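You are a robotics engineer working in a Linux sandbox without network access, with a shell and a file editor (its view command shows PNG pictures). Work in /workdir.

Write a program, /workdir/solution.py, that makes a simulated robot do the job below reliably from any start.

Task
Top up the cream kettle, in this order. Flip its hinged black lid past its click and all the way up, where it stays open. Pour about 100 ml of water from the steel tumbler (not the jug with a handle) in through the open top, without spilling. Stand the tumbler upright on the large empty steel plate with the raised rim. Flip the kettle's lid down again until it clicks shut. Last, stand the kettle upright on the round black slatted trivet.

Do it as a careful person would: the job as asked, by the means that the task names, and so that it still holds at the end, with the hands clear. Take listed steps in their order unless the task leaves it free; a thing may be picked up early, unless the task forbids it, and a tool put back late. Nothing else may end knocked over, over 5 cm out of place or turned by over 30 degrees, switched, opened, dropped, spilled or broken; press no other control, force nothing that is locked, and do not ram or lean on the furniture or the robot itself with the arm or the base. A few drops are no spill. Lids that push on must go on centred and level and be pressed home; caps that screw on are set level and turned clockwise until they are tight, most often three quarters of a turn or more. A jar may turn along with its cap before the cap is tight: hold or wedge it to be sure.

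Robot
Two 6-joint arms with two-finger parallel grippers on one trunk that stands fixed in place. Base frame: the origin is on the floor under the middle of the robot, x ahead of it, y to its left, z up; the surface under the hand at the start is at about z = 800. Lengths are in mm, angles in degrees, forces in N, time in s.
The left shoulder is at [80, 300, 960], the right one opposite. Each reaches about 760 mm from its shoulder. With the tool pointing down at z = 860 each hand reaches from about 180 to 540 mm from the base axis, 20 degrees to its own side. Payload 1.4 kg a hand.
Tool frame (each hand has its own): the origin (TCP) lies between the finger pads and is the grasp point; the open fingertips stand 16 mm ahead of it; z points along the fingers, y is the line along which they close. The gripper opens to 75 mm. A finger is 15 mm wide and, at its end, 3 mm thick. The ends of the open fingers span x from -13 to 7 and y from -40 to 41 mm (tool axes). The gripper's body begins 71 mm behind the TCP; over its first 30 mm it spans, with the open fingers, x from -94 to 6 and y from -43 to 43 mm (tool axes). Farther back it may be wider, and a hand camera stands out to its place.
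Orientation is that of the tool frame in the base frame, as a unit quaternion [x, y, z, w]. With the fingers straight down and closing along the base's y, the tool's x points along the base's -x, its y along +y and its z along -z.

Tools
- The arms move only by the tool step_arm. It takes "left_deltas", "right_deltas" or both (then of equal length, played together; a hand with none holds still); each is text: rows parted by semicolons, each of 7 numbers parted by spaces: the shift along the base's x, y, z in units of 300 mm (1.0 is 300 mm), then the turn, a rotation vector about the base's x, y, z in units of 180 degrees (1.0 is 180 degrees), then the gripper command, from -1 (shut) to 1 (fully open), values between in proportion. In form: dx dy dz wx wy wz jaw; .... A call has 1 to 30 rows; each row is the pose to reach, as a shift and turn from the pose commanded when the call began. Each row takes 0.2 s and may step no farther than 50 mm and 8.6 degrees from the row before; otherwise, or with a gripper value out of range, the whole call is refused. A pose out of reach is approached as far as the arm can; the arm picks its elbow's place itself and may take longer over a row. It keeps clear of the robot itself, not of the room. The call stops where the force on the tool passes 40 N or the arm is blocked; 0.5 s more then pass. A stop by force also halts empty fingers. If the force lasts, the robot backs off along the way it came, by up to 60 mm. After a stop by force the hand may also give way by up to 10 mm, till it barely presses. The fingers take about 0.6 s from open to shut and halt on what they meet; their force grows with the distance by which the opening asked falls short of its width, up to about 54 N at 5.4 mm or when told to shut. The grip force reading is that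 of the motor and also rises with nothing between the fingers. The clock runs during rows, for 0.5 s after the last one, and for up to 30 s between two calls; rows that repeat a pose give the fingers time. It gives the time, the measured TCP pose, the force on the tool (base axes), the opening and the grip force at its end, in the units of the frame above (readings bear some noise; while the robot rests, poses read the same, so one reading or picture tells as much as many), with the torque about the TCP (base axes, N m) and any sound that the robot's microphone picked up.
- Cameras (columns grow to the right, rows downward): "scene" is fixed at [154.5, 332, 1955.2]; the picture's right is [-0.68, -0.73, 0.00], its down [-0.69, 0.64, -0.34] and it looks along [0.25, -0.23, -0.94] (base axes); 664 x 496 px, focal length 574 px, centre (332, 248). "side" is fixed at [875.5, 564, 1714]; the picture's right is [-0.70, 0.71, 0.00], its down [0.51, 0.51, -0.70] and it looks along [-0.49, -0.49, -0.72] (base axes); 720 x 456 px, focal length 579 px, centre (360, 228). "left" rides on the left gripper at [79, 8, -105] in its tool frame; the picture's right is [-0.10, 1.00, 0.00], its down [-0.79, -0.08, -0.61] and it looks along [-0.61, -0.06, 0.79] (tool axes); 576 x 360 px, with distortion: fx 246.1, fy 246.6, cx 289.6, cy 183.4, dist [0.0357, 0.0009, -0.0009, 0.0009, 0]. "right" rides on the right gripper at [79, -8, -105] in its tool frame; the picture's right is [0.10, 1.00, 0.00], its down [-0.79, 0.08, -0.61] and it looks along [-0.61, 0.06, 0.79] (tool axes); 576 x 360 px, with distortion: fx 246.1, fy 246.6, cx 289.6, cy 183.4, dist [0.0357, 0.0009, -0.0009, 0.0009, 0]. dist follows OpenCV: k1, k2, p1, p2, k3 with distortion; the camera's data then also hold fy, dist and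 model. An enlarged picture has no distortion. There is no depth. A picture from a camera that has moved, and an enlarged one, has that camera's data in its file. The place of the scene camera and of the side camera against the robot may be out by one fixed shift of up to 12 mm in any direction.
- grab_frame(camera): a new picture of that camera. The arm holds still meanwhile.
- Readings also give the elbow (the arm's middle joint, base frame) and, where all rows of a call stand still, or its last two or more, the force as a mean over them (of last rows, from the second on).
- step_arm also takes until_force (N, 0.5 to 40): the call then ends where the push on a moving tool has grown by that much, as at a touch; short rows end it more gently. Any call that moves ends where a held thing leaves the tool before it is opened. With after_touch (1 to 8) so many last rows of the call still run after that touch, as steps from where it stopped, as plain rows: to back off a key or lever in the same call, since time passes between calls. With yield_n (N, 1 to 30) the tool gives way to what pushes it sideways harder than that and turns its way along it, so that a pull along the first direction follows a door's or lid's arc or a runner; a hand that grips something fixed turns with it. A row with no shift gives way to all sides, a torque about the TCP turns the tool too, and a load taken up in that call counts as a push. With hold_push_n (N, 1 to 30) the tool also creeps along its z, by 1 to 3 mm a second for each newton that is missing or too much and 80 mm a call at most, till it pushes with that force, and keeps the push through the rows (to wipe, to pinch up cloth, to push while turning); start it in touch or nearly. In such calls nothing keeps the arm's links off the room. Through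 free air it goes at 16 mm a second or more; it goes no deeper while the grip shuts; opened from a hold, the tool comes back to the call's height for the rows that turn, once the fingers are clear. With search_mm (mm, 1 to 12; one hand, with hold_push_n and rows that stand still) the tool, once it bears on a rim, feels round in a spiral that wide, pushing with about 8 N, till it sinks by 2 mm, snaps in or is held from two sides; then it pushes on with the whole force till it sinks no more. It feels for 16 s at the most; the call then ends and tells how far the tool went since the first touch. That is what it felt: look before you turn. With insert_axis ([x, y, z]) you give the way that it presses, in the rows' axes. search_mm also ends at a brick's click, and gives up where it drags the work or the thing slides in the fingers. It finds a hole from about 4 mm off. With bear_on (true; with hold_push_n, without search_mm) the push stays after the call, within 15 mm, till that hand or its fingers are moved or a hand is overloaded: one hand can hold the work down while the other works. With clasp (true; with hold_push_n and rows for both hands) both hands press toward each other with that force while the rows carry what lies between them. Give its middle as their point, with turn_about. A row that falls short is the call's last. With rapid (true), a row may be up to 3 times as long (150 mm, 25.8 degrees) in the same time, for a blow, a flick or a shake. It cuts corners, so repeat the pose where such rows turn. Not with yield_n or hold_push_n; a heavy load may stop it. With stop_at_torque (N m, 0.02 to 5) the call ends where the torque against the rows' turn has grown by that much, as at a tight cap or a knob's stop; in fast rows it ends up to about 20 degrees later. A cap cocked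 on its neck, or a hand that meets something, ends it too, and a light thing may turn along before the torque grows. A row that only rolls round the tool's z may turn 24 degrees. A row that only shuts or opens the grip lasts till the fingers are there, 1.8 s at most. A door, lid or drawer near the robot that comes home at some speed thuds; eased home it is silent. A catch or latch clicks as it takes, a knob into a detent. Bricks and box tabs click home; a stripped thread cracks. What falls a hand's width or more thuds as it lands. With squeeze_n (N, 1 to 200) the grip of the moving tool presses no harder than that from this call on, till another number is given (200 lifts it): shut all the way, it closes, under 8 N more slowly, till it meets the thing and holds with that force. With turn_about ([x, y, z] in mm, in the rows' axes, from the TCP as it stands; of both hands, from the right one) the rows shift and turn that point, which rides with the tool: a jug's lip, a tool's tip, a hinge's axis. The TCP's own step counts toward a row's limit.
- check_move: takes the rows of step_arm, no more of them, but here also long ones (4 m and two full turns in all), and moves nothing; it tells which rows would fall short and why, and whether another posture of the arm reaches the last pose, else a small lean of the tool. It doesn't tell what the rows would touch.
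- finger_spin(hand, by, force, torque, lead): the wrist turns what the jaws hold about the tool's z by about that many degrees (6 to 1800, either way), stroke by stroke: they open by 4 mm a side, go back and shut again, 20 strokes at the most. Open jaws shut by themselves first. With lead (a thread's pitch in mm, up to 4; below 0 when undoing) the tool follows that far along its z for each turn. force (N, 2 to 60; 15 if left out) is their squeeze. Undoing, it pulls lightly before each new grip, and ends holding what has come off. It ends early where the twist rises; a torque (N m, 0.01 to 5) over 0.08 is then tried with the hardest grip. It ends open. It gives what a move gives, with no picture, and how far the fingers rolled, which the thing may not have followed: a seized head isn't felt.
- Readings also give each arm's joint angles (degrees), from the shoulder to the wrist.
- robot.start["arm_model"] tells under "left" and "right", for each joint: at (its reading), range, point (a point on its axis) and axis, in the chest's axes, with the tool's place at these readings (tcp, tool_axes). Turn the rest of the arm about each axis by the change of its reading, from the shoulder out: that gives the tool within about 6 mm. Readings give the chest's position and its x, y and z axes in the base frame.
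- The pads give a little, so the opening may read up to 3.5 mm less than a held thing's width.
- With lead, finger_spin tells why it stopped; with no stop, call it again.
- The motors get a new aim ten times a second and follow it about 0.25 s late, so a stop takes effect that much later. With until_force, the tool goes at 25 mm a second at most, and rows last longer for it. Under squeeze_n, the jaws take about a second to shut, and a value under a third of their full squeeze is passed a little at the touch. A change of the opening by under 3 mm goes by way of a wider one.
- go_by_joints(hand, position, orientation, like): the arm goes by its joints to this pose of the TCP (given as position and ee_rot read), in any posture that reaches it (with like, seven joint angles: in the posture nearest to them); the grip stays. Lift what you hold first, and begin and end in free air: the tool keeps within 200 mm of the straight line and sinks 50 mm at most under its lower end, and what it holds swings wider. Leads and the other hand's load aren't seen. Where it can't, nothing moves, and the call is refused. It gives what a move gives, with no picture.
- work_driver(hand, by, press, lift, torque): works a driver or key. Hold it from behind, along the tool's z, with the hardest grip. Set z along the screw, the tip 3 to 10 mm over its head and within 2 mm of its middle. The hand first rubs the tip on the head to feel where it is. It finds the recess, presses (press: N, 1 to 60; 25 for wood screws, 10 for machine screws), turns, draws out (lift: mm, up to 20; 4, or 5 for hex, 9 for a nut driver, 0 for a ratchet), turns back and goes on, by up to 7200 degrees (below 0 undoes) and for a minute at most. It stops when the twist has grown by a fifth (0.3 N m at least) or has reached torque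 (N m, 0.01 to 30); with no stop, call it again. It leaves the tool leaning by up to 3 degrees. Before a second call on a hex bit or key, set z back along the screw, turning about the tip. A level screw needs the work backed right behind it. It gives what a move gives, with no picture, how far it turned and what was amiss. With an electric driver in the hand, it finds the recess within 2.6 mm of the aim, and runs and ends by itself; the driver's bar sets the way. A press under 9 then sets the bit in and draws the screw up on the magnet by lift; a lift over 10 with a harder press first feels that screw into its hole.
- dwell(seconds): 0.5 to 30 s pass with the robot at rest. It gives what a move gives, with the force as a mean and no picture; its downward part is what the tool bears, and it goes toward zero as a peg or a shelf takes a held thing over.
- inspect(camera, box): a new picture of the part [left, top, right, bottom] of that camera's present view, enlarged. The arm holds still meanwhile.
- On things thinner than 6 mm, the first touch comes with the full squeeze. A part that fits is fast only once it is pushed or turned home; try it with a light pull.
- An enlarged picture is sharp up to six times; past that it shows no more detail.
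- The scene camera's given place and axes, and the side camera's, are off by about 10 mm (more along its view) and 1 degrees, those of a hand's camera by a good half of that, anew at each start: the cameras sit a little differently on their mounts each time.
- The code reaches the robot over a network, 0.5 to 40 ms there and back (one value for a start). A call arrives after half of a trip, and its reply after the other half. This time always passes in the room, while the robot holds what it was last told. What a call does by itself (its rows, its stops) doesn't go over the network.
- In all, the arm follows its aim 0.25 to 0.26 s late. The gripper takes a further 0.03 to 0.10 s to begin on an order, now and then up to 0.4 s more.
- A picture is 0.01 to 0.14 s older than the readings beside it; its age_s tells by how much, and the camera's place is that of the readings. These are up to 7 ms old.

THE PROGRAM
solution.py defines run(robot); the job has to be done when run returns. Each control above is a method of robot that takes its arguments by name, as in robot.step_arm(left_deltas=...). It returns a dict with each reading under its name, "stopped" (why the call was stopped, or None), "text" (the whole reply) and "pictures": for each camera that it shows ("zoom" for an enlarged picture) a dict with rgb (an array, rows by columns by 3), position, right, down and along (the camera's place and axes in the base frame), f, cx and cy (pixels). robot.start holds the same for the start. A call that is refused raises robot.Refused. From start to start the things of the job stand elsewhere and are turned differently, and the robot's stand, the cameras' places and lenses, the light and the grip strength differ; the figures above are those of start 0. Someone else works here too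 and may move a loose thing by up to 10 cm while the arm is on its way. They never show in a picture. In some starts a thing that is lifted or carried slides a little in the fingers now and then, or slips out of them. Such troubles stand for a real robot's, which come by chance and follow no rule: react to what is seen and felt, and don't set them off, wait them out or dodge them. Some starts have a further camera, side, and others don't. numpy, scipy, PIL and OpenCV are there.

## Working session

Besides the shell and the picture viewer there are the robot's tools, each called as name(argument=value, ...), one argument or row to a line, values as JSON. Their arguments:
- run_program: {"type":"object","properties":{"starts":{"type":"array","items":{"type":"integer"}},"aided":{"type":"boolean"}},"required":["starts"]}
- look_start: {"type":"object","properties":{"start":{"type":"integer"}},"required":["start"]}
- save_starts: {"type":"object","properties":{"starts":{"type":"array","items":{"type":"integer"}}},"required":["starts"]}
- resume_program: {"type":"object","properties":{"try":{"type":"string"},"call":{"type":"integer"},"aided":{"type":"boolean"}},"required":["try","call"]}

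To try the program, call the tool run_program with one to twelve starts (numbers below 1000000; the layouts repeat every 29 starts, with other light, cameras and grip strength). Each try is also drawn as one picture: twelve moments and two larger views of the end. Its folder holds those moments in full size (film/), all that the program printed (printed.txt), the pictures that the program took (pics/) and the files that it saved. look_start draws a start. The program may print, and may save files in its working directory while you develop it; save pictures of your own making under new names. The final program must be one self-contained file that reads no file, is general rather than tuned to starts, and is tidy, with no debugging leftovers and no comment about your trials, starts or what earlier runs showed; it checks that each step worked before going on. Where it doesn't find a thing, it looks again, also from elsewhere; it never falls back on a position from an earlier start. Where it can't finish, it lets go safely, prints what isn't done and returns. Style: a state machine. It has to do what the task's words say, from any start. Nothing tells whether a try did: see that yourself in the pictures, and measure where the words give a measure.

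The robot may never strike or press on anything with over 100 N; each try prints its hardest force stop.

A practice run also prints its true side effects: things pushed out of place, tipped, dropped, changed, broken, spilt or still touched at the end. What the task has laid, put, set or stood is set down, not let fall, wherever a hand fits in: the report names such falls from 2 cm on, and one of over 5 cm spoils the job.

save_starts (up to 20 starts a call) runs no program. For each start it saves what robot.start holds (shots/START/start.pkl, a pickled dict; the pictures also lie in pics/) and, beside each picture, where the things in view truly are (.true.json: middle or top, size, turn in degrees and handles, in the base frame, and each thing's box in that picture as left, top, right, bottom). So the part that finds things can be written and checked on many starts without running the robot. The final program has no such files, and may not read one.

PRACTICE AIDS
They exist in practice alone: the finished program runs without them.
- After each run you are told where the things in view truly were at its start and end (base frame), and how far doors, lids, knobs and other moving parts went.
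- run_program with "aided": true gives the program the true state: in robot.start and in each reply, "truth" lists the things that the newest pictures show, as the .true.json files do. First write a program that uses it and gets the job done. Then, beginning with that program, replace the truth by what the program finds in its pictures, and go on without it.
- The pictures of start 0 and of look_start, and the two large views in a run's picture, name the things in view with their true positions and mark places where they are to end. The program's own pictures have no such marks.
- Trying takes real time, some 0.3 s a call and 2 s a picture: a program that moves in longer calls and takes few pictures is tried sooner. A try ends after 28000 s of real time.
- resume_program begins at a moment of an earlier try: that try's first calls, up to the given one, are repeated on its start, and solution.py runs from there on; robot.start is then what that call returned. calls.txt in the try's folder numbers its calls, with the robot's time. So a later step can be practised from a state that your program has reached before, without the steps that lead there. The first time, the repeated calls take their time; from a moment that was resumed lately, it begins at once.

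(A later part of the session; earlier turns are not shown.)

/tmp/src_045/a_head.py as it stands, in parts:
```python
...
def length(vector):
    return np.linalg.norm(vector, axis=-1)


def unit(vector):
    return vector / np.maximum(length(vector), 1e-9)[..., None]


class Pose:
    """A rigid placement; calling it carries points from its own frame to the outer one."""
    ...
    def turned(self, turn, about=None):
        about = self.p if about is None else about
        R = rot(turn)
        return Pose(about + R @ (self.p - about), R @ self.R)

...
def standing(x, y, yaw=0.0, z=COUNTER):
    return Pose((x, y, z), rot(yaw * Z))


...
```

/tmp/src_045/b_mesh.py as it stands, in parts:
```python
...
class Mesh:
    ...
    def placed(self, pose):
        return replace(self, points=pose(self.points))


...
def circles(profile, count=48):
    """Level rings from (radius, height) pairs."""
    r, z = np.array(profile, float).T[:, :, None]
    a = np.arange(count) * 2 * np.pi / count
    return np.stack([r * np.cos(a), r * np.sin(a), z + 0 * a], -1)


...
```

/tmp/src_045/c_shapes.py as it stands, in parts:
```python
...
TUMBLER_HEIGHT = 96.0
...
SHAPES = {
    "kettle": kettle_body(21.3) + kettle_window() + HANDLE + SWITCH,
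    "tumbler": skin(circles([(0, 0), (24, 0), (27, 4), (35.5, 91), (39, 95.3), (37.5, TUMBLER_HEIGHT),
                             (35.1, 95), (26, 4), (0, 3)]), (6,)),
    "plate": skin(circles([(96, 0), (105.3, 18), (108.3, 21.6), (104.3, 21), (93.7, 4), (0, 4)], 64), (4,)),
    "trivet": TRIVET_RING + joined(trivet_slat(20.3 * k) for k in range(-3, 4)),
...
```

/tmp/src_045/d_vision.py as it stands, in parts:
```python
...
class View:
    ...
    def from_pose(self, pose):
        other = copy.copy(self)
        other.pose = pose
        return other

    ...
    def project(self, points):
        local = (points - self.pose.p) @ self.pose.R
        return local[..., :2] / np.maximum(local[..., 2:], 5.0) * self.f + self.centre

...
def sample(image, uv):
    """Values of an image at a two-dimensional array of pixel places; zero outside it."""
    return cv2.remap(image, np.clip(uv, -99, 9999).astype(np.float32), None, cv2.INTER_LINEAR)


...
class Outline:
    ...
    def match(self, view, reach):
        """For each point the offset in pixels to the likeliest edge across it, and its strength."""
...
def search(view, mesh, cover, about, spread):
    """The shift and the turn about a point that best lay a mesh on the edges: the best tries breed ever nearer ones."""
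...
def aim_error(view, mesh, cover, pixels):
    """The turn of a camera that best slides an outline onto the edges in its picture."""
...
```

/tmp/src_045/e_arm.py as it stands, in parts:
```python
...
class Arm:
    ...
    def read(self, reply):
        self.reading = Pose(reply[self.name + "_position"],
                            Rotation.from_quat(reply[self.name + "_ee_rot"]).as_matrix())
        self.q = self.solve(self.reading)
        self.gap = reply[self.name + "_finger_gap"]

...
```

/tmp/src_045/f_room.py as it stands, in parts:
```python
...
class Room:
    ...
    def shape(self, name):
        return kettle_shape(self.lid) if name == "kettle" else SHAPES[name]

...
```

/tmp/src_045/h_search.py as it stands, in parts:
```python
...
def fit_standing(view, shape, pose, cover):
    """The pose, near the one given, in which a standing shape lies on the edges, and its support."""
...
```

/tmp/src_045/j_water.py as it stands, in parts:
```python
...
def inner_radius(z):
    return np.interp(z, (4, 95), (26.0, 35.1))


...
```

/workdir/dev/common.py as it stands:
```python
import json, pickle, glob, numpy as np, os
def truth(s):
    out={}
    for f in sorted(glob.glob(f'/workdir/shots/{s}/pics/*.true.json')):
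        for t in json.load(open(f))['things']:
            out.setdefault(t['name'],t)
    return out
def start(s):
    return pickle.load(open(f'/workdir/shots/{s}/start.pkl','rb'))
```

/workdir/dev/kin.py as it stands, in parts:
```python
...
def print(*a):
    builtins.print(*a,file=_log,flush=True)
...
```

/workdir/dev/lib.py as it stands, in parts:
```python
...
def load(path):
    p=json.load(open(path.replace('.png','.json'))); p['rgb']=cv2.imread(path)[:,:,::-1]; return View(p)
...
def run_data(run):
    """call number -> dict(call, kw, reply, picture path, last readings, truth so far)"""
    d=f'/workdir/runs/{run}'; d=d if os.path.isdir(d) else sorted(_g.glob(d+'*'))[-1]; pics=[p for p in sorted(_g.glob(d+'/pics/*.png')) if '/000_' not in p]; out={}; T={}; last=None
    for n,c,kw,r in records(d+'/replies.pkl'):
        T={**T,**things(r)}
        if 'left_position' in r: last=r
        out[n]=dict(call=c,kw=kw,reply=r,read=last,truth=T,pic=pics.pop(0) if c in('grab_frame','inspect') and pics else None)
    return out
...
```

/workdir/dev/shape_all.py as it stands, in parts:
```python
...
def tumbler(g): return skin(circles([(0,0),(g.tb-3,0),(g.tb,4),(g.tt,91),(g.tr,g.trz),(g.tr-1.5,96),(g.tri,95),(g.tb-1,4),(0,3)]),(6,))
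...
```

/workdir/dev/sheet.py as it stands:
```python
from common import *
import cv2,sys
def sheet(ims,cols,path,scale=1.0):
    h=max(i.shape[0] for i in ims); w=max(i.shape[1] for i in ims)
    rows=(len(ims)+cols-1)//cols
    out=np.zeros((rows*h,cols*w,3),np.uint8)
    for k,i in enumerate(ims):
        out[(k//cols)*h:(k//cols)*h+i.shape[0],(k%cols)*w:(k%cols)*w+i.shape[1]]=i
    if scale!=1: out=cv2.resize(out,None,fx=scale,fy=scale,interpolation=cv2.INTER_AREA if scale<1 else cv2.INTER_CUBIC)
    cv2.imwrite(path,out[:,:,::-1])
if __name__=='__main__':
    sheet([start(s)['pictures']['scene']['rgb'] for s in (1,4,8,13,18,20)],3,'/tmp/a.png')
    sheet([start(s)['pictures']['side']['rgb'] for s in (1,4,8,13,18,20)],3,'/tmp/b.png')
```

```bash
cd /workdir; cat src/k_job.py
```

```text
# ---------------------------------------------------------------- the job

class Job:
    """A state machine: each state is a method that does one step, checks it and gives the next state.

    After each step the hands are parked, and assess looks at how things stand and picks the next one.
    """

    MOST_TROUBLES = 10
    MOST_STATES = 90

    def __init__(self, robot):
        self.robot = robot
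        self.arms = [Arm(robot, name) for name in ("left", "right")]
        self.room = Room(self.arms)
        self.eyes = Eyes(robot, self.room)
        self.grasp = None       # the grasp under way
        self.turn = 0.0         # by how much the kettle is to be turned
        self.detour = None      # where the kettle is to stand for pouring, if it stands out of reach
        self.spot = None        # the pose in which the kettle is to be set down
        self.seat = None        # the hand's pose on the handle, in the kettle's frame
        self.weak_side = 0 * Z  # toward where the trivet would tip
        self.hold = None        # the grasp of the tumbler, in its own frame
        self.water = None       # millilitres in the tumbler before pouring
        self.lost = set()       # things that were searched for in vain
        self.pours = self.regrips = 0
        self.surveyed = self.calibrated = self.poured = self.latched = False

    def run(self):
        state, troubles = self.survey, 0
        for _ in range(self.MOST_STATES):
            note("=====", state.__name__)  #D
            try:
                state = state()
            except (Trouble, self.robot.Refused) as trouble:
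                print(f"{state.__name__}: {trouble}")
                note("TROUBLE", trouble)  #D
                troubles += 1
                state = self.recover
            if state is None:
                return
            if troubles > self.MOST_TROUBLES:
                break
        self.give_up()

    # ---- moves that the states share

    @property
    def pourer(self):
        return min(self.arms, key=lambda arm: length(self.room.poses["plate"].p - arm.base))

    def travel(self, arm, goal, speed=180.0):
        arm.follow(self.room.route(arm, goal), speed)

    def approach(self, arm, goal, name, speed=180.0):
        """Travel to a pose by a thing, and see shortly before and on arrival that the thing is still there."""
        corners = [arm.pose, *self.room.route(arm, goal)]
        way = [pose for a, b in zip(corners, corners[1:]) for pose in steps_between(a, b, 15)]
        halt = next(k for k, pose in enumerate(way) if length(pose.p - goal.p) < 70)
        for part in (way[:halt], way[halt:]):
            if part:
                arm.follow(part, speed)
                self.eyes.confirm(name)

    def park(self):
        for arm in self.arms:
            if span(arm.pose, arm.park) > 60:
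                self.travel(arm, arm.park)
            arm.error = arm.offsets

    def lookouts(self, arm, point):
        """Take an arm to each of some poses from which its camera sees a point."""
        for aside, pitch, roll in ((-30, 46, 45), (0, 62, 0), (22, 50, -45)):
            azimuth = bearing(point - arm.base) + aside * arm.side
            pose = Pose(point - 240 * heading(azimuth) + 260 * Z, tool(azimuth, pitch, roll * arm.side))
            if arm.margin(pose) > 3 and self.room.clearance(arm, pose) > 25:
                self.travel(arm, pose)
                yield pose

    def locate(self, name):
        """Find a thing from overhead, or failing that with the hands' cameras."""
        self.lost.discard(name)
        if self.eyes.check(name):
            return
        for arm in self.arms:
            middle = np.array([540.0, 150.0 * arm.side, COUNTER + 110])
            found = any(self.eyes.find(name) or self.eyes.find(name, arm) for _ in self.lookouts(arm, middle))
            self.park()
            if found:
                return
        self.lost.add(name)
        raise Trouble(f"the {name} is not found standing anywhere")

    def take(self, grasp, squeeze=200):
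        """Bring the open fingers round a thing, after a close look at it, and shut them."""
        arm = grasp.arm
        note("plan", best_plan.kept[0], arm.name, round(best_plan.kept[1]), "margin", round(min(c.margin() for c in best_plan.kept[2])), "clear", round(min(c.clearance() for c in best_plan.kept[2])))  #D
        arm.jaw = 75.0
        self.approach(arm, grasp.near, grasp.name)
        self.eyes.sight(grasp)
        arm.jaw = grasp.gap
        arm.follow([grasp.near], 50)
        self.grasp = grasp
        arm.creep(grasp.near, grasp.pose)
        arm.settle(grasp.pose, 3.0, 1)
        note_pose("at", grasp.name, self.room.poses[grasp.name])  #D
        if length(arm.pose.p - grasp.pose.p) > 8:
            raise Trouble(f"the fingers did not get round the {grasp.name}")
        arm.set_jaw(0, squeeze)
        note_pose("gripped", grasp.name, self.room.poses[grasp.name]); grasp.name == "tumbler" and note_shot(self, "grip", arm)  #D
        self.check_hold()

    def check_hold(self):
        if not self.grasp.holds():
            raise Trouble(f"the {self.grasp.name} is not between the fingers")

    def see_tumbler(self):
        return self.eyes.see_tumbler(self.hold.arm, tumbler_load(self.hold).pose)

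    def carries(self, name):
        return self.grasp and self.grasp.name == name and self.grasp.arm.load and self.grasp.holds()

    def let_go(self, like=None, ease=True):
        """Open the fingers and draw back the way that a grasp comes in."""
        grasp, arm = like or self.grasp, self.grasp.arm
        if ease:
            arm.relax()
        arm.load = None
        arm.set_jaw(grasp.gap)
        self.grasp = None
        arm.creep(arm.pose, arm.reachable(arm.pose @ grasp.pose.inverse() @ grasp.near), (0.4, 1.0), 70)
        note_pose("let go", grasp.name, self.room.poses[grasp.name])  #D

    def leave_handle(self):
        """Take the lower finger out of the handle's loop. On the way it lowers a kettle that stands tipped."""
        arm, room = self.grasp.arm, self.room
        arm.relax()
        arm.load = None
        for _ in range(3):
            dip = nose_dip(room.poses["kettle"])
            flat = room.resting("kettle", dipped(room.poses["kettle"], -dip)) if dip else room.poses["kettle"]
            self.grasp = handle_grasp(arm, arm.reachable(flat @ self.seat))
            if span(arm.pose, self.grasp.pose) > 22:
                arm.set_jaw(42)
                arm.follow([arm.reachable(Pose(dipped(flat, angle)(self.seat.p), self.grasp.pose.R))
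                            for angle in np.linspace(dip, 0, 4)[1:]], 45)
                arm.settle(self.grasp.pose, 5.0, 1)
                note_pose("righted", "kettle", flat)  #D
            room.poses["kettle"] = flat
            self.let_go(ease=False)
            if not self.eyes.check("kettle") or room.clearance(arm, arm.pose) > 6:
                return
        raise Trouble("the hand is not clear of the kettle")

    def free_hand(self):
        name = self.grasp.name
        if self.carries("kettle"):
            self.leave_handle()
        else:
            self.let_go()
            self.eyes.check(name)

    def set_down_tumbler(self, place):
        """Stand the tumbler on the plate, or back in its own place."""
        arm = self.grasp.arm
        _, spot = plan_tumbler(self.room, self.hold, self.room.resting("tumbler", self.room.poses[place]).p)

        def above(height):
            return spot.shifted(height * Z) @ arm.load.pose.inverse()

        self.travel(arm, above(45), 130)
        self.check_hold()
        if place == "plate":
            self.eyes.confirm("plate")
        self.see_tumbler()
        arm.creep(above(45), above(4), (0.6, 1.0), 40)
        for depth in range(4, 40, 5):
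            arm.follow([above(-depth)], 25, weight=0.0, touching=True)
            if arm.pose.p[2] > arm.aim.p[2]:
                break
        note_pose("set down", "tumbler", arm.pose @ arm.load.pose); note_shot(self, "down", arm)  #D
        self.room.poses["tumbler"] = self.room.resting("tumbler", arm.pose @ arm.load.pose)
        self.let_go()

    def toward_carry(self, foot):
        """The state that comes next in bringing the kettle to a place."""
        cost, self.turn = best_turn(self.room, lambda room: cost_of(plan_carry, room, foot), 6)
        note("carry cost", cost, "turn", self.turn)  #D
        if cost == np.inf:
            raise OutOfReach("no way was found to carry the kettle")
        return self.turn_kettle if self.turn else self.take_kettle

    def toward_pour(self):
        """The state that comes next in getting ready to pour."""
        room, arm = self.room, self.pourer
        if room.lid > 10:
            if work_cost(room, arm) == np.inf:
                return self.shut_lid
            return self.take_tumbler if room.lid > LID_OPEN - 4 else self.open_lid
        if self.detour is None:
            cost, self.turn = best_turn(room, lambda trial: work_cost(trial, arm), 12)
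            other_cost, place = better_place(room, arm) if cost > 80 else (np.inf, None)
            note("work cost", cost, "turn", self.turn, other_cost, place)  #D
            if min(cost, other_cost) == np.inf:
                raise OutOfReach("no way was found to pour into the kettle")
            if cost <= other_cost + 70:
                return self.turn_kettle if self.turn else self.open_lid
            self.detour = place
        return self.toward_carry(self.detour)

    def kettle_goal(self):
        return self.room.poses["trivet"](TRIVET_TOP * Z) if self.detour is None else self.detour

    def balanced(self, spot):
        """A place on the trivet, shifted so that the kettle's weight rests on feet that stand on the counter."""
        handle = spot.R[:, 0]
        return spot.shifted(-9 * self.weak_side - CENTRE_OF_MASS[0] * np.clip(self.weak_side @ handle, 0.3, 1) * handle)

    def undone(self):
        """The parts of the job that are still to do."""
        steps = {"pour the water into the kettle": self.poured,
                 "stand the tumbler on the plate": self.room.bears("plate", 45),
                 "shut the lid": self.latched and self.room.lid < 10,
                 "stand the kettle on the trivet": self.room.bears("trivet", 45) and self.room.poses["kettle"].tilt < UPRIGHT}
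        return [f"find the {name}" for name in sorted(self.lost)] + [step for step, done in steps.items() if not done]

    # ---- states

    def survey(self):
        for arm in self.arms:
            if arm.mount is None:
                arm.follow([Pose((*arm.pose.p[:2], max(arm.pose.p[2], COUNTER + 195)), arm.pose.R), arm.park], 180)
        for arm in self.arms:
            self.eyes.calibrate_mount(arm)
        self.eyes.survey()
        for name in SHAPES.keys() - self.room.poses.keys():
            self.locate(name)
        self.surveyed = True
        return self.calibrate

    def calibrate(self):
        for arm in self.arms:
            sightings = []
            for _ in self.lookouts(arm, self.room.poses["kettle"].p):
                pose, support = self.eyes.camera_pose(arm, self.eyes.look(arm=arm))
                if support > self.eyes.SURE:
                    sightings.append((arm.q, pose))
            self.park()
            self.eyes.confirm("kettle")
            if not sightings:
                raise Trouble(f"the {arm.name} hand's camera does not show the things clearly")
            self.eyes.calibrate_joints(arm, sightings)
        self.calibrated = True
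        return self.assess

    def assess(self):
        self.park()
        for name in SHAPES:
            self.locate(name)
        if not self.calibrated:
            return self.calibrate
        if not self.poured:
            return self.toward_pour()
        if not self.room.bears("plate", 45):
            return self.take_tumbler
        if not self.latched or self.room.lid > 10:
            return self.shut_lid
        kettle, goal = self.room.poses["kettle"], self.kettle_goal()
        miss = length((kettle.p - self.balanced(Pose(goal, kettle.R)).p)[:2])
        if not self.undone() and (miss < 22 or cost_of(plan_carry, self.room, goal) > 150):
            return self.finish
        if not self.room.bears("trivet"):
            self.weak_side = self.eyes.weak_side()
        elif kettle.tilt > UPRIGHT and miss < 9:
            self.weak_side = self.weak_side + heading(bearing(kettle.R[:, 2]))
        note("weak side", self.weak_side)  #D
        return self.toward_carry(goal)

    def turn_kettle(self):
        _, way = plan_turn(self.room, self.turn)
        self.take(way[0])
        arm = way[0].arm
        arm.follow([grasp.pose for grasp in way[1:]], 130)
        self.room.poses["kettle"] = self.room.resting("kettle", arm.pose @ way[0].pose.inverse() @ self.room.poses["kettle"])
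        self.let_go()
        return self.assess

    def open_lid(self):
        _, way = plan_lid(self.room, self.room.lid if self.room.lid > 6 else 0.0, LID_SWING)
        self.take(way[0], squeeze=12)
        self.room.lid, self.latched = LID_OPEN, False
        way[0].arm.follow([grasp.pose for grasp in way[1:]], 85)
        note_pose("swung", "kettle", self.room.poses["kettle"])  #D
        self.let_go(way[-1], ease=False)
        return self.assess

    def take_tumbler(self):
        arm, foot = self.pourer, self.room.poses["tumbler"].p
        if not self.pours:
            self.water = self.eyes.water() or self.water or self.eyes.water(0.6)
        if self.water is None:
            raise Trouble("the water in the tumbler does not show")
        _, self.hold = plan_hold(self.room, arm, not self.poured)
        note("hold", self.hold.gap)  #D
        self.take(self.hold.placed(plan_tumbler(self.room, self.hold, foot)[1]), squeeze=30)
        arm.load = tumbler_load(self.hold)
        arm.follow([self.grasp.pose.shifted(45 * Z)], 45, weight=tumbler_weight(self.water - PORTION * self.poured))
        self.check_hold()
        if self.see_tumbler() > 9 + 3 * self.regrips:
            return self.regrip
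        return self.place_tumbler if self.poured else self.pour

    def regrip(self):
        self.regrips += 1
        self.set_down_tumbler("tumbler")
        return self.assess

    def pour(self):
        arm = self.grasp.arm
        _, how = plan_pour(self.room, arm)
        note("pour", how, round(best_plan.kept[1]))  #D
        ready, last = tilt_keeping(self.water) - 10, tilt_keeping(self.water - PORTION) + 3 + 3 * self.pours

        def tilted(tilt):
            return pouring(self.room.poses["kettle"], arm, *how, tilt)

        self.approach(arm, tilted(ready - 1), "kettle", 110)
        self.check_hold()
        if self.see_tumbler() == np.inf:
            return self.regrip
        arm.follow([tilted(ready)], 60)
        self.pours, self.poured = self.pours + 1, True
        # A slow tilt would let the water creep down the tumbler's outside.
        arm.follow([tilted(tilt) for tilt in np.linspace(ready, last, 5)[1:]], 130, tumbler_weight(self.water - PORTION))
        arm.read(self.robot.dwell(seconds=2))
        note_pose("tilted", "tumbler", arm.pose @ arm.load.pose, ready, last); note_shot(self, "pour", arm)  #D
        arm.follow([tilted(tilt) for tilt in np.linspace(last, ready, 5)[1:]], 130)
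        self.check_hold()
        return self.place_tumbler

    def place_tumbler(self):
        self.set_down_tumbler("plate")
        return self.check_pour

    def check_pour(self):
        self.park()
        self.locate("tumbler")
        left = self.eyes.water()
        if left is not None:
            print(f"About {self.water - left:.0f} ml have been poured.")
        self.poured = left is None or self.water - left > 0.75 * PORTION or self.pours > 2
        return self.assess

    def shut_lid(self):
        _, way = plan_lid(self.room, self.room.lid, 0.0)
        self.take(way[0], squeeze=12)
        arm, self.room.lid = way[0].arm, 0.0
        sounds = arm.follow([grasp.pose for grasp in way[1:]], 85)
        for depth in (10, 25, 45):
            sounds += arm.follow([way[-1].pose.shifted(-depth * Z)], 40, touching=True)
            if "click" in sounds:
                break
        note_pose("shut", "kettle", self.room.poses["kettle"], sounds)  #D
        self.latched = "click" in sounds or arm.pose.p[2] - way[-1].pose.p[2] < 2 and self.grasp.holds()
        self.let_go(way[-1])
        return self.assess

    def take_kettle(self):
        _, (grasp, self.spot) = plan_carry(self.room, self.kettle_goal())
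        self.seat = self.room.poses["kettle"].inverse() @ grasp.pose
        self.take(grasp)
        self.eyes.check("kettle")
        note("seat", self.room.poses["kettle"].inverse()(grasp.arm.pose.p) - self.seat.p)  #D
        if length(self.room.poses["kettle"](self.seat.p) - grasp.arm.pose.p) > 9 + 3 * self.regrips:
            self.regrips += 1
            raise Trouble("the handle does not lie deep in the fingers")
        return self.carry_kettle

    def carry_kettle(self):
        """The arm sags so far under the kettle that it cannot pause in the air, so each hop is one move.

        A kettle that has swivelled in the grip is carried on as it hangs, and then lowered on its base.
        """
        arm, room = self.grasp.arm, self.room
        for _ in range(4):
            if not self.eyes.check("trivet"):
                self.eyes.doubt("trivet", "scene")
            kettle, there = room.poses["kettle"], Pose(self.kettle_goal(), self.spot.R)
            dip, grip = nose_dip(kettle), kettle.inverse() @ arm.pose
            here, there = dipped(kettle, -dip), self.balanced(there) if self.detour is None else there
            miss = length((there.p - here.p)[:2])
            note("miss", there.p - here.p, "dip", dip)  #D
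            if miss < (6 + dip / 2 if self.detour is None else 20) and (dip or here.tilt < UPRIGHT):
                break
            up, over, down = (dipped(pose, dip) @ grip for pose in (raised(room.resting("kettle", here)), raised(there), there))
            arm.load = kettle_load(grip.inverse(), 0.0)
            if arm.margin(over) < 2:
                raise OutOfReach("the trivet is out of reach with this grip")
            arm.relax()
            arm.follow([arm.aim], weight=5.0, touching=True)
            room.poses["kettle"] = there
            arm.send(arm.leg([up], 8, KETTLE_WEIGHT) + arm.leg([over], min(int(miss / 20) + 4, 11), KETTLE_WEIGHT)
                     + arm.leg([down], 11, 3.0))
            note_pose("hop", "kettle", arm.pose @ arm.load.pose, "gap", arm.gap)  #D
            self.check_hold()
            if not self.eyes.see_kettle(arm):
                raise Trouble("the kettle does not show")
        self.detour = None
        self.leave_handle()
        return self.assess

    def recover(self):
        """After a trouble: see where things are, then go on with a tumbler that is still held, or free the hand."""
        seen = all([self.carries(name) or self.eyes.check(name) for name in list(self.room.poses)])
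        if self.carries("tumbler"):
            if seen and self.poured:
                return self.place_tumbler
            if seen and self.room.lid > LID_OPEN - 10 and cost_of(plan_pour, self.room, self.grasp.arm) < 100:
                return self.pour
            return self.regrip
        if self.grasp:
            self.free_hand()
        return self.assess if self.surveyed else self.survey

    def finish(self):
        if self.undone():
            print("Not done:", "; ".join(self.undone()))
        else:
            print("The kettle is topped up and stands on the trivet; the tumbler stands on the plate.")

    def give_up(self):
        for _ in range(3):
            try:
                if self.carries("tumbler"):
                    self.set_down_tumbler("tumbler")
                elif self.grasp:
                    self.free_hand()
                self.park()
                break
            except (Trouble, self.robot.Refused) as trouble:
                print(f"give_up: {trouble}")
        self.finish()


def run(robot):
    Job(robot).run()
```

```bash
cd /workdir; cat dev/lib.py; cat dev/show.py; cat dev/py; cat dev/again.py; ls; d=$(ls -d */045_start219 2>/dev/null || ls -d 045_start219); echo $d; ls $d; ls $d/pics | head -100; sed -n '110,120p;150,160p' $d/calls.txt | cut -c1-200
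```

```text
import glob as _g, json, sys, time, os, pickle
for _f in sorted(_g.glob('/workdir/src/[a-y]_*.py')):
    exec(compile(open(_f).read(),_f,'exec'))
from common import truth, start
from sheet import sheet
np.set_printoptions(precision=1,suppress=True,linewidth=170)
def load(path):
    p=json.load(open(path.replace('.png','.json'))); p['rgb']=cv2.imread(path)[:,:,::-1]; return View(p)
def true_kettle(T):
    l=T['kettle lid']; k=T['kettle']
    P=[l['pivot'],k['handles'][0],k['centre']]; Q=[(60.7,0),(124.2,0),(30.2,0)]
    if abs(l['now'])<0.1: P+=[l['centre'],l['handles'][0]]; Q+=[(2.2,0),(-13.8,0)]
    yaw=np.degrees(np.arctan2(-l['axis'][0],l['axis'][1])); yaw+=0.5*wrap(k['yaw']-yaw)
    c=np.mean([np.array(p)-q[0]*heading(yaw) for p,q in zip(P,Q)],0)
    return standing(c[0],c[1],yaw,k['foot_top_z'][0])
def true_pose(T,n):
    if n=='kettle': return true_kettle(T)
    t=T[{'tumbler':'steel tumbler','plate':'rimmed steel plate'}.get(n,n)]
    return standing(*t['centre'][:2],t['yaw'],t['foot_top_z'][0])
def draw(view,meshes,k=1,cover=None,count=900,gain=1.0):
    im=cv2.resize(view.rgb,None,fx=k,fy=k,interpolation=cv2.INTER_CUBIC)
    if gain!=1: im=(255*(im/255.)**(1/gain)).astype(np.uint8)
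    for m in meshes if isinstance(meshes,(list,tuple)) else [meshes]:
        for u,v in (Outline(view,m,count,cover).uv+0.5)*k-0.5:
            im[int(round(v)),int(round(u))]=(0,255,0)
    return im
def nudge(pose,x): return Pose(pose.p+x[:3],rot(x[3:6])@pose.R)
def shift_align(view,mesh,px=150,blur=2.5):
    o=Outline(view,mesh,300); F=view.edge_field(blur)
    g=np.arange(-px,px+1,2.); D=np.stack(np.meshgrid(g,g),-1).reshape(-1,2)
    sc=o.agreement(F,o.uv[None]+D[:,None]); d=D[sc.argmax()]
    c=o.uv.mean(0); r=lambda uv: unit(view.pose.R@np.append((uv-view.centre)/view.f,1))
    return np.degrees(np.cross(r(c+d),r(c))),sc.max()
def data(s,tag=''): return [d for d in pickle.load(open(f'/workdir/runs/008_start{s}/data.pkl','rb')) if tag in d['tag']]
class Fake:
    def __init__(s,st): s.start=st
def note_move(*a): pass
def note(*a):
    if os.environ.get('V'): print(*a)
def note_fit(*a): pass
def note_pose(*a): pass
def records(path):
    out=[]; f=open(path,'rb')
    while True:
        try: out.append(pickle.load(f))
        except EOFError: return out
def things(r):
    t=r.get('truth') or []; return {x['name']:x for x in (t['things'] if isinstance(t,dict) else t)}
def run_data(run):
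    """call number -> dict(call, kw, reply, picture path, last readings, truth so far)"""
    d=f'/workdir/runs/{run}'; d=d if os.path.isdir(d) else sorted(_g.glob(d+'*'))[-1]; pics=[p for p in sorted(_g.glob(d+'/pics/*.png')) if '/000_' not in p]; out={}; T={}; last=None
    for n,c,kw,r in records(d+'/replies.pkl'):
        T={**T,**things(r)}
        if 'left_position' in r: last=r
        out[n]=dict(call=c,kw=kw,reply=r,read=last,truth=T,pic=pics.pop(0) if c in('grab_frame','inspect') and pics else None)
    return out
def read_pose(r,h): return Pose(r[h+'_position'],Rotation.from_quat(r[h+'_ee_rot']).as_matrix())
def kettle_points(T):
    l=T['kettle lid']; k=T['kettle']
    return np.array([l['pivot'],k['handles'][0],l['handles'][0],l['centre'],np.array(l['pivot'])+150*np.array(l['axis']),np.array(l['pivot'])-150*np.array(l['axis'])],float)
_KP=np.mean([true_kettle(truth(s)).inverse()(kettle_points(truth(s))) for s in range(12)],0)
def full_kettle(T):
    P=kettle_points(T); R=Rotation.align_vectors(P-P.mean(0),_KP-_KP.mean(0))[0].as_matrix()
    return Pose(P.mean(0)-R@_KP.mean(0),R)
import sys,glob,cv2
from sheet import sheet
# show.py RUN cols scale pattern...
run=sorted(glob.glob(f'/workdir/runs/{sys.argv[1]}'))
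fs=[f for r in run for p in sys.argv[4:] for f in sorted(glob.glob(f'{r}/{p}'))]
print(*[f.split('/')[-1] for f in fs])
sheet([cv2.imread(f)[:,:,::-1] for f in fs],int(sys.argv[2]),'/tmp/a.png',float(sys.argv[3]))
#!/bin/bash
OMP_NUM_THREADS=1 OPENBLAS_NUM_THREADS=1 PYTHONPATH=/workdir/dev:$PYTHONPATH exec python3 "$@"
# again.py RUN [last call]: feed a run's recorded replies to the present practice build; log in /tmp/again/RUN/log.txt
import sys,os,glob,json,cv2,pickle
d='/workdir/runs/'+sys.argv[1]; last=int(sys.argv[2]) if len(sys.argv)>2 else 10**6
out='/tmp/again/'+sys.argv[1]; os.makedirs(out,exist_ok=True); os.chdir(out); os.system('rm -f *')
recs=[]; f=open(d+'/replies.pkl','rb')
while True:
    try: recs.append(pickle.load(f))
    except EOFError: break
def pic(p):
    j=json.load(open(p[:-3]+'json')); j['rgb']=cv2.imread(p)[:,:,::-1]; return j
pics=[p for p in sorted(glob.glob(d+'/pics/*.png')) if '/000_' not in p]
class Robot:
    class Refused(Exception): pass
    start={**recs[0][3],'pictures':{p.split('_')[-1][:-4]:pic(p) for p in glob.glob(d+'/pics/000_*.png')}}; n=0
    def __getattr__(s,name):
        def call(**kw):
            Robot.n+=1
            if Robot.n>=min(len(recs),last+1) or recs[Robot.n][1]!=name: print('ends at',Robot.n,name); sys.exit()
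            r=dict(recs[Robot.n][3])
            if name in('inspect','grab_frame'): r['pictures']={'zoom' if name=='inspect' else kw['camera']:pic(pics.pop(0))}
            return r
        return call
exec(compile(open('/workdir/solution.py').read(),'solution.py','exec')); run(Robot())
dev
pics
runs
shots
solution.py
src
start0
runs/045_start219
calls.txt
f006_mount0.png
f010_mount0.png
f012_kettle0.png
f013_tumbler0.png
f014_plate0.png
f015_trivet0.png
f017_camera0.png
f019_camera0.png
f021_camera0.png
f023_kettle0.png
f025_camera0.png
f027_camera0.png
f029_camera0.png
f031_kettle0.png
f032_kettle0.png
f033_tumbler0.png
f034_plate0.png
f035_trivet0.png
f037_kettle0.png
f039_kettle0.png
f040_sight0.png
f052_kettle0.png
f053_tumbler0.png
f054_plate0.png
f055_trivet0.png
f057_kettle0.png
f059_kettle0.png
f060_sight0.png
f072_kettle0.png
f073_tumbler0.png
f074_plate0.png
f075_trivet0.png
f077_kettle0.png
f079_kettle0.png
f080_sight0.png
f092_kettle0.png
f093_tumbler0.png
f094_plate0.png
f095_trivet0.png
f097_kettle0.png
f099_kettle0.png
f100_sight0.png
f112_kettle0.png
f113_tumbler0.png
f114_plate0.png
f115_trivet0.png
f119_tumbler0.png
f121_tumbler0.png
f122_sight0.png
f128_shot_grip.png
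f130_load0.png
f132_kettle0.png
f134_kettle0.png
f135_load0.png
f139_shot_pour.png
f142_plate0.png
f143_load0.png
f147_shot_down.png
f154_tumbler0.png
f156_kettle0.png
f157_tumbler0.png
f158_plate0.png
f159_trivet0.png
f162_tumbler0.png
f164_tumbler0.png
f165_sight0.png
f171_shot_grip.png
f173_load0.png
f175_kettle0.png
f177_kettle0.png
f178_load0.png
f182_shot_pour.png
f185_plate0.png
f186_load0.png
f190_shot_down.png
f197_tumbler0.png
f199_kettle0.png
f200_tumbler0.png
f201_plate0.png
f202_trivet0.png
f204_kettle0.png
f206_kettle0.png
f207_sight0.png
f220_kettle0.png
f221_tumbler0.png
f222_plate0.png
f223_trivet0.png
f226_kettle0.png
f228_kettle0.png
f229_sight0.png
f241_kettle0.png
f242_tumbler0.png
f243_plate0.png
f244_trivet0.png
f247_kettle0.png
f249_kettle0.png
f250_sight0.png
f256_kettle0.png
f257_trivet0.png
f262_kettle0.png
f263_trivet0.png
f268_kettle0.png
f270_kettle0.png
f271_tumbler0.png
f272_plate0.png
f273_trivet0.png
film
film.png
log.txt
moves.pkl
pics
printed.txt
replies.pkl
solution.py
000_left.json
000_left.png
000_right.json
000_right.png
000_scene.json
000_scene.png
000_side.json
000_side.png
005_zoom.json
005_zoom.png
007_zoom.json
007_zoom.png
010_zoom.json
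010_zoom.png
012_zoom.json
012_zoom.png
013_scene.json
013_scene.png
014_zoom.json
014_zoom.png
015_zoom.json
015_zoom.png
017_zoom.json
017_zoom.png
018_zoom.json
018_zoom.png
021_left.json
021_left.png
023_left.json
023_left.png
026_left.json
026_left.png
028_zoom.json
028_zoom.png
031_right.json
031_right.png
033_right.json
033_right.png
036_right.json
036_right.png
038_zoom.json
038_zoom.png
039_zoom.json
039_zoom.png
040_zoom.json
040_zoom.png
042_zoom.json
042_zoom.png
043_zoom.json
043_zoom.png
046_zoom.json
046_zoom.png
048_zoom.json
048_zoom.png
049_zoom.json
049_zoom.png
065_zoom.json
065_zoom.png
066_zoom.json
066_zoom.png
067_zoom.json
067_zoom.png
068_zoom.json
068_zoom.png
071_zoom.json
071_zoom.png
073_zoom.json
073_zoom.png
074_zoom.json
074_zoom.png
088_zoom.json
088_zoom.png
089_zoom.json
089_zoom.png
090_zoom.json
090_zoom.png
091_zoom.json
091_zoom.png
094_zoom.json
094_zoom.png
096_zoom.json
096_zoom.png
097_zoom.json
097_zoom.png
110_zoom.json
110_zoom.png
111_zoom.json
111_zoom.png
113_zoom.json
113_zoom.png
114_zoom.json
114_zoom.png
117_zoom.json
117_zoom.png
119_zoom.json
119_zoom.png
120_zoom.json
120_zoom.png
133_zoom.json
133_zoom.png
110 302.7 s step_arm
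111 307.6 s step_arm
112 307.6 s inspect
113 309.1 s inspect
114 309.4 s inspect
115 309.8 s inspect
116 310.6 s inspect
117 322.6 s step_arm
118 323.7 s step_arm
119 323.7 s inspect
120 325.6 s step_arm
150 368.9 s step_arm
151 370.7 s step_arm
152 377.9 s step_arm
153 380.7 s step_arm
154 380.7 s inspect
155 381.0 s inspect
156 381.1 s inspect
157 382.7 s inspect
158 383.1 s inspect
159 383.4 s inspect
160 396.6 s step_arm
```

```bash
cd /workdir/dev; cat > /tmp/w.py <<'E'
from lib import *
import re
ims=[]
for s in (206,217,218,219,221,207):
    run=f'045_start{s}'; D=run_data(run)
    log=open(f'/workdir/runs/{run}/log.txt').read()
    for m in re.finditer(r'\[(\d+) \d+s\] water',log):
        n=int(m.group(1)); v=load(D[n]['pic']); h,w=v.rgb.shape[:2]
        ims.append(v.rgb[:, (w-h)//2:(w+h)//2][60:-60,60:-60]); print(run,n,v.rgb.shape)
sheet(ims,5,'/tmp/a.png',1.0)
E
./py /tmp/w.py
```

```text
045_start206 96 (496, 664, 3)
045_start206 134 (496, 664, 3)
045_start217 116 (496, 664, 3)
045_start217 154 (496, 664, 3)
045_start218 78 (496, 664, 3)
045_start218 117 (496, 664, 3)
045_start219 116 (496, 664, 3)
045_start219 155 (496, 664, 3)
045_start219 198 (496, 664, 3)
045_start221 96 (496, 664, 3)
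045_start221 135 (496, 664, 3)
045_start207 76 (496, 664, 3)
045_start207 114 (496, 664, 3)
```

View /tmp/a.png

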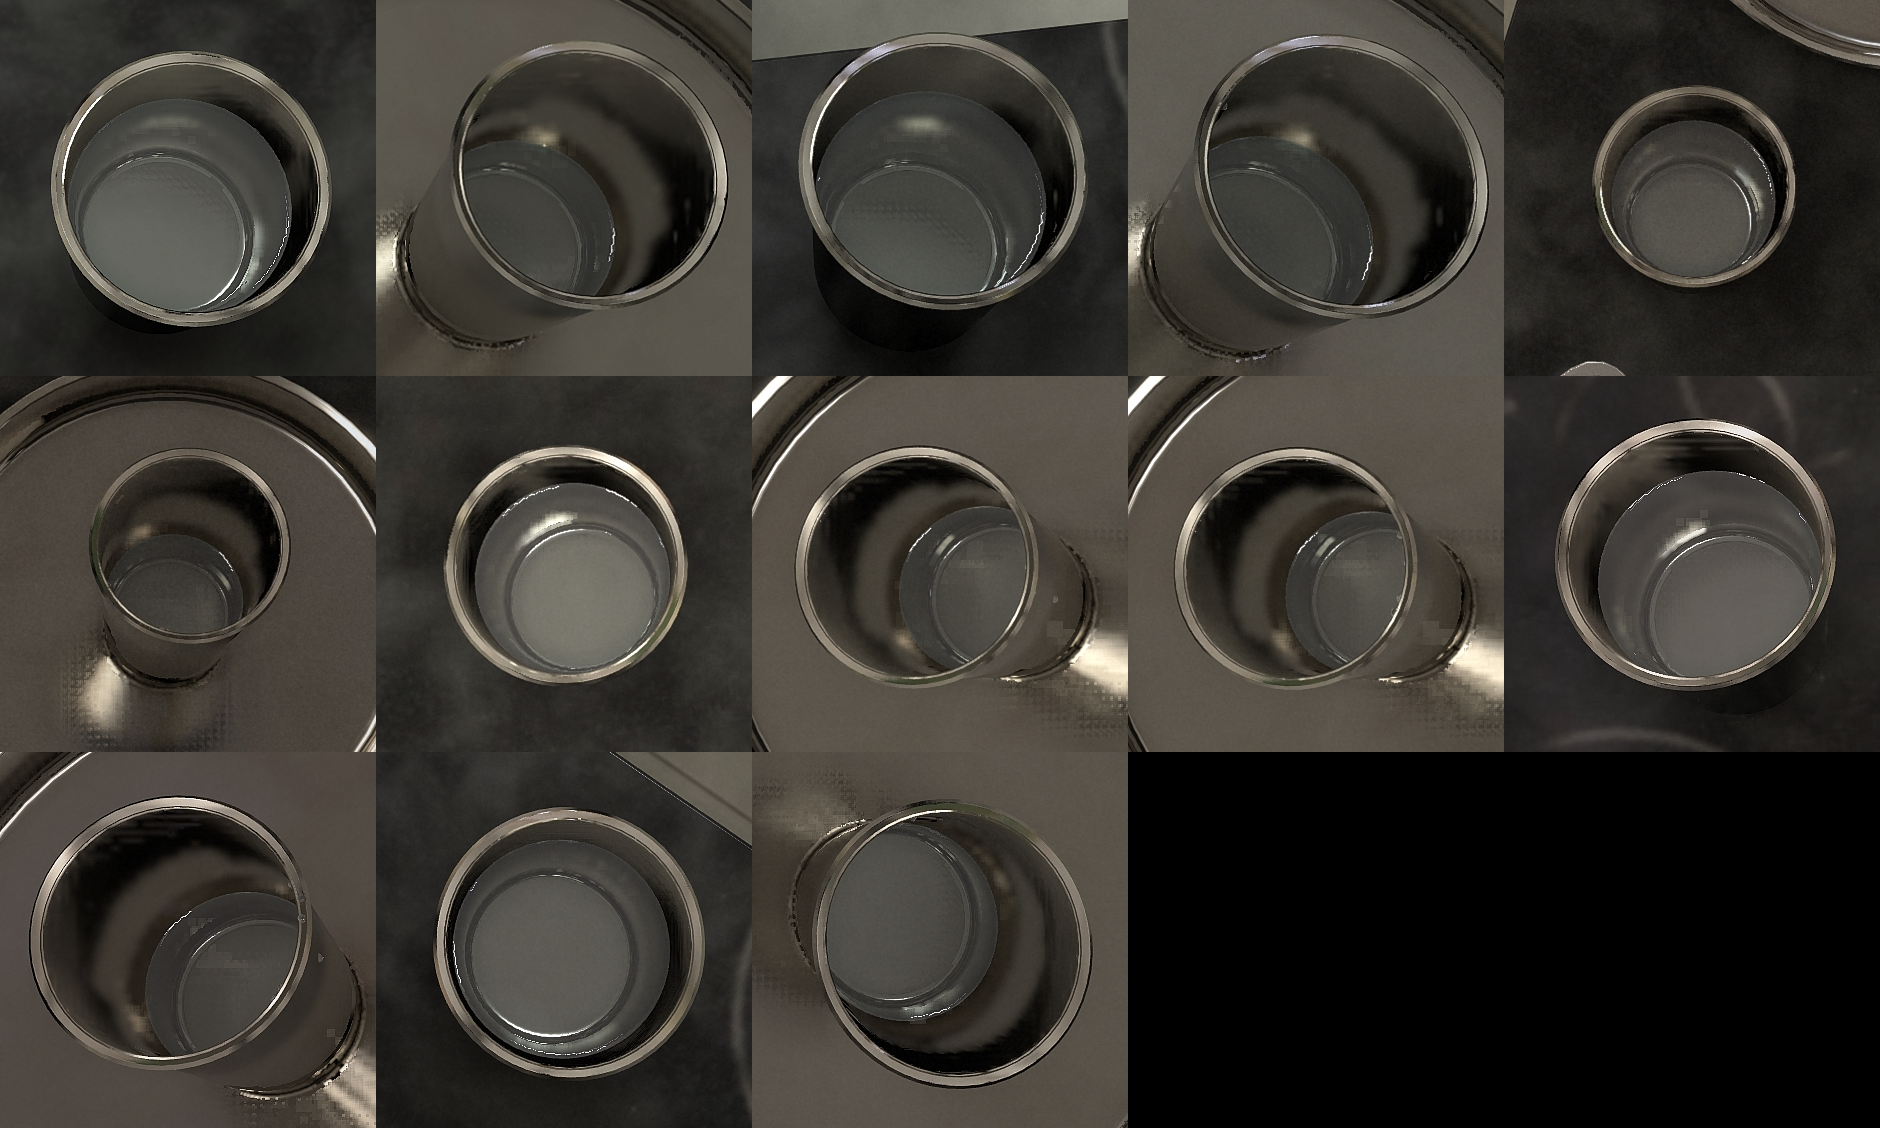

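```bash
cd /workdir; sed -n 1,75p src/d_vision.py; grep -h "measure tumbler" runs/045_start219/log.txt | head -3; cat dev/build.sh; ls dev
```

```text
# ---------------------------------------------------------------- outlines in pictures

class View:
    """A picture, the pose of its camera, and balls (x, y, z, radius) that may hide things in it."""

    def __init__(self, picture, balls=()):
        axes = np.array([picture["right"], picture["down"], picture["along"]], float).T
        self.pose = Pose(picture["position"], Rotation.from_matrix(axes).as_matrix())
        self.f = np.array([picture["f"], picture.get("fy", picture["f"])], float)
        self.centre = np.array([picture["cx"], picture["cy"]], float) - 0.5
        self.balls = np.reshape(balls, (-1, 4))
        self.rgb = np.ascontiguousarray(picture["rgb"], np.uint8)
        if "dist" in picture:
            lens = np.array([[self.f[0], 0, self.centre[0]], [0, self.f[1], self.centre[1]], [0, 0, 1]])
            self.rgb = cv2.undistort(self.rgb, lens, np.array(picture["dist"], float))
        self.size = np.array(self.rgb.shape[1::-1])
        self.tone = cv2.GaussianBlur(np.sqrt(self.rgb.astype(np.float32) + 4), (0, 0), 0.8)
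        self.slope = np.dstack([cv2.Sobel(self.tone, -1, 1, 0, scale=0.125),
                                cv2.Sobel(self.tone, -1, 0, 1, scale=0.125)])
        self.grain = 0.06 + 2.5 * float(np.median(np.abs(self.slope[::4, ::4])))

    def from_pose(self, pose):
        other = copy.copy(self)
        other.pose = pose
        return other

    def unhidden(self):
        other = copy.copy(self)
        other.balls = self.balls[:0]
        return other

    def depth(self, points):
        return (points - self.pose.p) @ self.pose.R[:, 2]

    def scale(self, point):
        """Pixels to the millimetre at a point."""
        return self.f[0] / np.maximum(self.depth(point), 30.0)

    def project(self, points):
        local = (points - self.pose.p) @ self.pose.R
        return local[..., :2] / np.maximum(local[..., 2:], 5.0) * self.f + self.centre

    def shows(self, points, border=4):
        uv = self.project(points)
        return np.all((uv > border) & (uv < self.size - 1 - border), -1) & (self.depth(points) > 20)

    def edge_field(self, blur):
        """Edge strength times cos and sin of twice the edge's direction: clutter averages to zero."""
        gx, gy = self.slope[..., :3], self.slope[..., 3:]
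        power = (gx * gx + gy * gy).mean(2, keepdims=True)
        field = np.dstack([(gx * gx - gy * gy).mean(2), (2 * gx * gy).mean(2)]) / (power + self.grain ** 2)
        return cv2.GaussianBlur(field, (0, 0), blur)


def sample(image, uv):
    """Values of an image at a two-dimensional array of pixel places; zero outside it."""
    return cv2.remap(image, np.clip(uv, -99, 9999).astype(np.float32), None, cv2.INTER_LINEAR)


def behind_balls(points, eye, balls):
    """Which points a ball hides from the eye."""
    rays, far = unit(points - eye), length(points - eye)
    centres = balls[:, :3] - eye
    along = rays @ centres.T
    crossed = length(centres) ** 2 - along ** 2 < balls[:, 3] ** 2
    return np.any(crossed & (along > balls[:, 3]) & (along < far[:, None] + balls[:, 3]), 1)


def cross2(a, b):
    return a[..., 0] * b[..., 1] - a[..., 1] * b[..., 0]


class Outline:
    """Evenly spread points on the visible silhouettes and creases of a mesh."""

[13 14s] measure tumbler [541.  200.1 800.   -0.2   0. ] lid 0.0 sup 0.8 share 1.0 TRUE [545. 198. 800.  61.   0.]
[33 63s] measure tumbler [545.1 199.1 800.    0.1   0. ] lid 0.0 sup 0.9 share 1.0 TRUE [545. 198. 800.  61.   0.]
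[53 125s] measure tumbler [545.  199.1 800.    0.3   0. ] lid 0.0 sup 0.91 share 1.0 TRUE [545. 198. 800.  61.   0.]
#!/bin/bash
# build.sh          : practice build with logging
# build.sh final    : the tidy program
# build.sh FILE     : practice build with FILE's run()
cd /workdir
if [ "$1" = final ]; then cat src/*.py | grep -v '#D$' > solution.py
else cat src/*.py $1 dev/prelude.py > solution.py; fi
python3 -m py_compile solution.py && rm -rf __pycache__ && wc -l solution.py
again.py
build.sh
common.py
cover.py
ed.py
exp.sh
fingers.pkl
hand_err.pkl
hand_err.py
k1.py
kfit.py
kin.py
kl
kp.py
lg
lib.py
loads.py
looks.py
prelude.py
py
replay.py
shape.pkl
shape_all.py
shape_f.py
shape_k.py
shape_k2.py
shape_stand.py
sheet.py
show.py
t_search.py
unused.py
view.py
vis0.py
x_carry.py
x_moved.py
```

```bash
cd /workdir/dev; cat > /tmp/w1.py <<'E'
from lib import *
import re,glob
out=[]
for d in sorted(glob.glob('/workdir/runs/0[2-4]*')):
    run=d.split('/')[-1]
    try: log=open(d+'/log.txt').read().split('\n'); D=run_data(run)
    except Exception as e: continue
    pose=None; poured=0
    for l in log:
        m=re.search(r'measure tumbler \[(.*?)\] lid \S+ sup (\S+)',l)
        if m and float(m.group(2))>0.5: pose=[float(x) for x in m.group(1).split()]
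        if '===== pour' in l: poured+=1
        m=re.match(r'\[(\d+) \d+s\] water',l)
        if m and pose:
            n=int(m.group(1))
            if not D[n]['pic']: continue
            v=load(D[n]['pic']); P=standing(pose[0],pose[1],0,pose[2])
            v=v.from_pose(v.pose.turned(aim_error(v,SHAPES['tumbler'].placed(P),None,140)))
            P,s=fit_standing(v,SHAPES['tumbler'],P,None)
            out.append((run,n,poured,D[n]['pic'],v.pose.p,v.pose.R,P.p,s))
pickle.dump(out,open('/tmp/w.pkl','wb')); print(len(out),sum(o[2]>0 for o in out),np.sort([o[-1]*100 for o in out])[:15])
E
time ./py /tmp/w1.py
```

```text
129 61 [69.7 71.2 73.2 74.6 76.8 77.5 78.2 78.4 78.9 79.1 79.3 80.3 80.6 81.5 82.2]
real	0m28.155s
user	0m28.214s
sys	0m0.451s
```

```bash
cd /workdir/dev; cat > /tmp/w2.py <<'E'
from lib import *
O=pickle.load(open('/tmp/w.pkl','rb'))
levels = np.arange(8, 90, 0.5)
def prof(view,tumbler,k):
    rings = tumbler(circles(np.c_[inner_radius(levels), levels], 180))
    to_rim = (tumbler.p[2] + TUMBLER_HEIGHT - rings[..., 2:]) / (view.pose.p[2] - rings[..., 2:])
    shown = length((rings + to_rim * (view.pose.p - rings) - tumbler.p)[..., :2]) < 34
    uv = view.project(rings)
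    s=sample(view.slope, uv); s=s[...,2::3]-k*s[...,0::3]
    outward = (s * unit(uv - uv.mean(1, keepdims=True))).sum(2)
    c = (np.tanh(-outward / view.grain) * shown).sum(1) / np.maximum(shown.sum(1), 30)
    return ndimage.gaussian_filter1d(c, 1.0)
V=[(o,load(o[3]).from_pose(Pose(o[4],o[5])),Pose(o[6],np.eye(3))) for o in O]
for k in (0,0.5,0.7,0.85,1.0):
  P=[prof(v,p,k) for o,v,p in V]
  for hp in (0,4,7):
    R=[]
    for (o,v,p),c in zip(V,P):
        if hp: c=c-np.maximum(0,ndimage.grey_opening(c,size=2*hp+1))
        i=c.argmax(); rest=c[np.abs(levels-levels[i])>5].max()
        R.append((o[2]>0,levels[i],c[i],rest))
    R=np.array(R,float)
    print(k,hp,end=' ')
    for a in (0,1):
        r=R[R[:,0]==a]; print('| lev %.1f %.1f n>45 %d best min %.2f p10 %.2f rest max %.2f gap min %.2f'%(r[:,1].min(),r[:,1].max(),(r[:,1]>45).sum(),r[:,2].min(),np.percentile(r[:,2],10),r[:,3].max(),(r[:,2]-r[:,3]).min()),end=' ')
    print()
E
time ./py /tmp/w2.py
```

```text
0 0 | lev 61.0 70.0 n>45 68 best min 0.64 p10 0.86 rest max 0.83 gap min 0.04 | lev 8.0 72.5 n>45 24 best min 0.60 p10 0.77 rest max 0.91 gap min 0.00 
0 4 | lev 8.0 89.5 n>45 56 best min 0.01 p10 0.11 rest max 0.67 gap min 0.00 | lev 8.0 82.0 n>45 7 best min 0.07 p10 0.11 rest max 0.80 gap min 0.00 
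0 7 | lev 61.0 70.0 n>45 68 best min 0.07 p10 0.37 rest max 0.71 gap min 0.00 | lev 8.0 82.0 n>45 8 best min 0.19 p10 0.26 rest max 0.80 gap min 0.00 
0.5 0 | lev 61.0 70.0 n>45 68 best min 0.64 p10 0.82 rest max 0.72 gap min 0.28 | lev 23.5 72.0 n>45 4 best min 0.55 p10 0.66 rest max 0.82 gap min 0.02 
0.5 4 | lev 8.0 89.5 n>45 58 best min 0.01 p10 0.09 rest max 0.59 gap min 0.00 | lev 23.5 81.5 n>45 10 best min 0.06 p10 0.09 rest max 0.64 gap min 0.00 
0.5 7 | lev 61.0 89.5 n>45 68 best min 0.08 p10 0.28 rest max 0.64 gap min 0.05 | lev 23.5 81.5 n>45 8 best min 0.14 p10 0.25 rest max 0.64 gap min 0.01 
0.7 0 | lev 61.5 70.0 n>45 68 best min 0.56 p10 0.79 rest max 0.69 gap min 0.15 | lev 23.5 72.0 n>45 3 best min 0.44 p10 0.69 rest max 0.69 gap min 0.10 
0.7 4 | lev 10.5 89.5 n>45 65 best min 0.02 p10 0.10 rest max 0.54 gap min 0.01 | lev 23.5 86.5 n>45 10 best min 0.05 p10 0.09 rest max 0.49 gap min 0.00 
0.7 7 | lev 61.5 89.5 n>45 68 best min 0.11 p10 0.28 rest max 0.55 gap min 0.08 | lev 23.5 80.0 n>45 9 best min 0.11 p10 0.25 rest max 0.49 gap min 0.01 
0.85 0 | lev 62.0 70.0 n>45 68 best min 0.47 p10 0.70 rest max 0.55 gap min 0.00 | lev 23.5 65.0 n>45 2 best min 0.32 p10 0.71 rest max 0.62 gap min 0.09 
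0.85 4 | lev 62.0 89.5 n>45 68 best min 0.04 p10 0.10 rest max 0.39 gap min 0.01 | lev 23.5 89.5 n>45 11 best min 0.04 p10 0.09 rest max 0.35 gap min 0.00 
0.85 7 | lev 62.0 89.5 n>45 68 best min 0.16 p10 0.30 rest max 0.39 gap min 0.01 | lev 23.5 79.0 n>45 6 best min 0.07 p10 0.23 rest max 0.38 gap min 0.01 
1.0 0 | lev 61.0 89.5 n>45 68 best min 0.34 p10 0.41 rest max 0.54 gap min 0.09 | lev 9.5 65.0 n>45 2 best min 0.27 p10 0.61 rest max 0.66 gap min 0.13 
1.0 4 | lev 62.5 89.5 n>45 68 best min 0.04 p10 0.08 rest max 0.12 gap min 0.00 | lev 23.5 89.5 n>45 6 best min 0.04 p10 0.09 rest max 0.13 gap min 0.00 
1.0 7 | lev 62.5 89.5 n>45 68 best min 0.10 p10 0.16 rest max 0.24 gap min 0.00 | lev 9.5 88.0 n>45 3 best min 0.09 p10 0.22 rest max 0.21 gap min 0.05 
real	0m7.772s
user	0m6.477s
sys	0m1.292s
```

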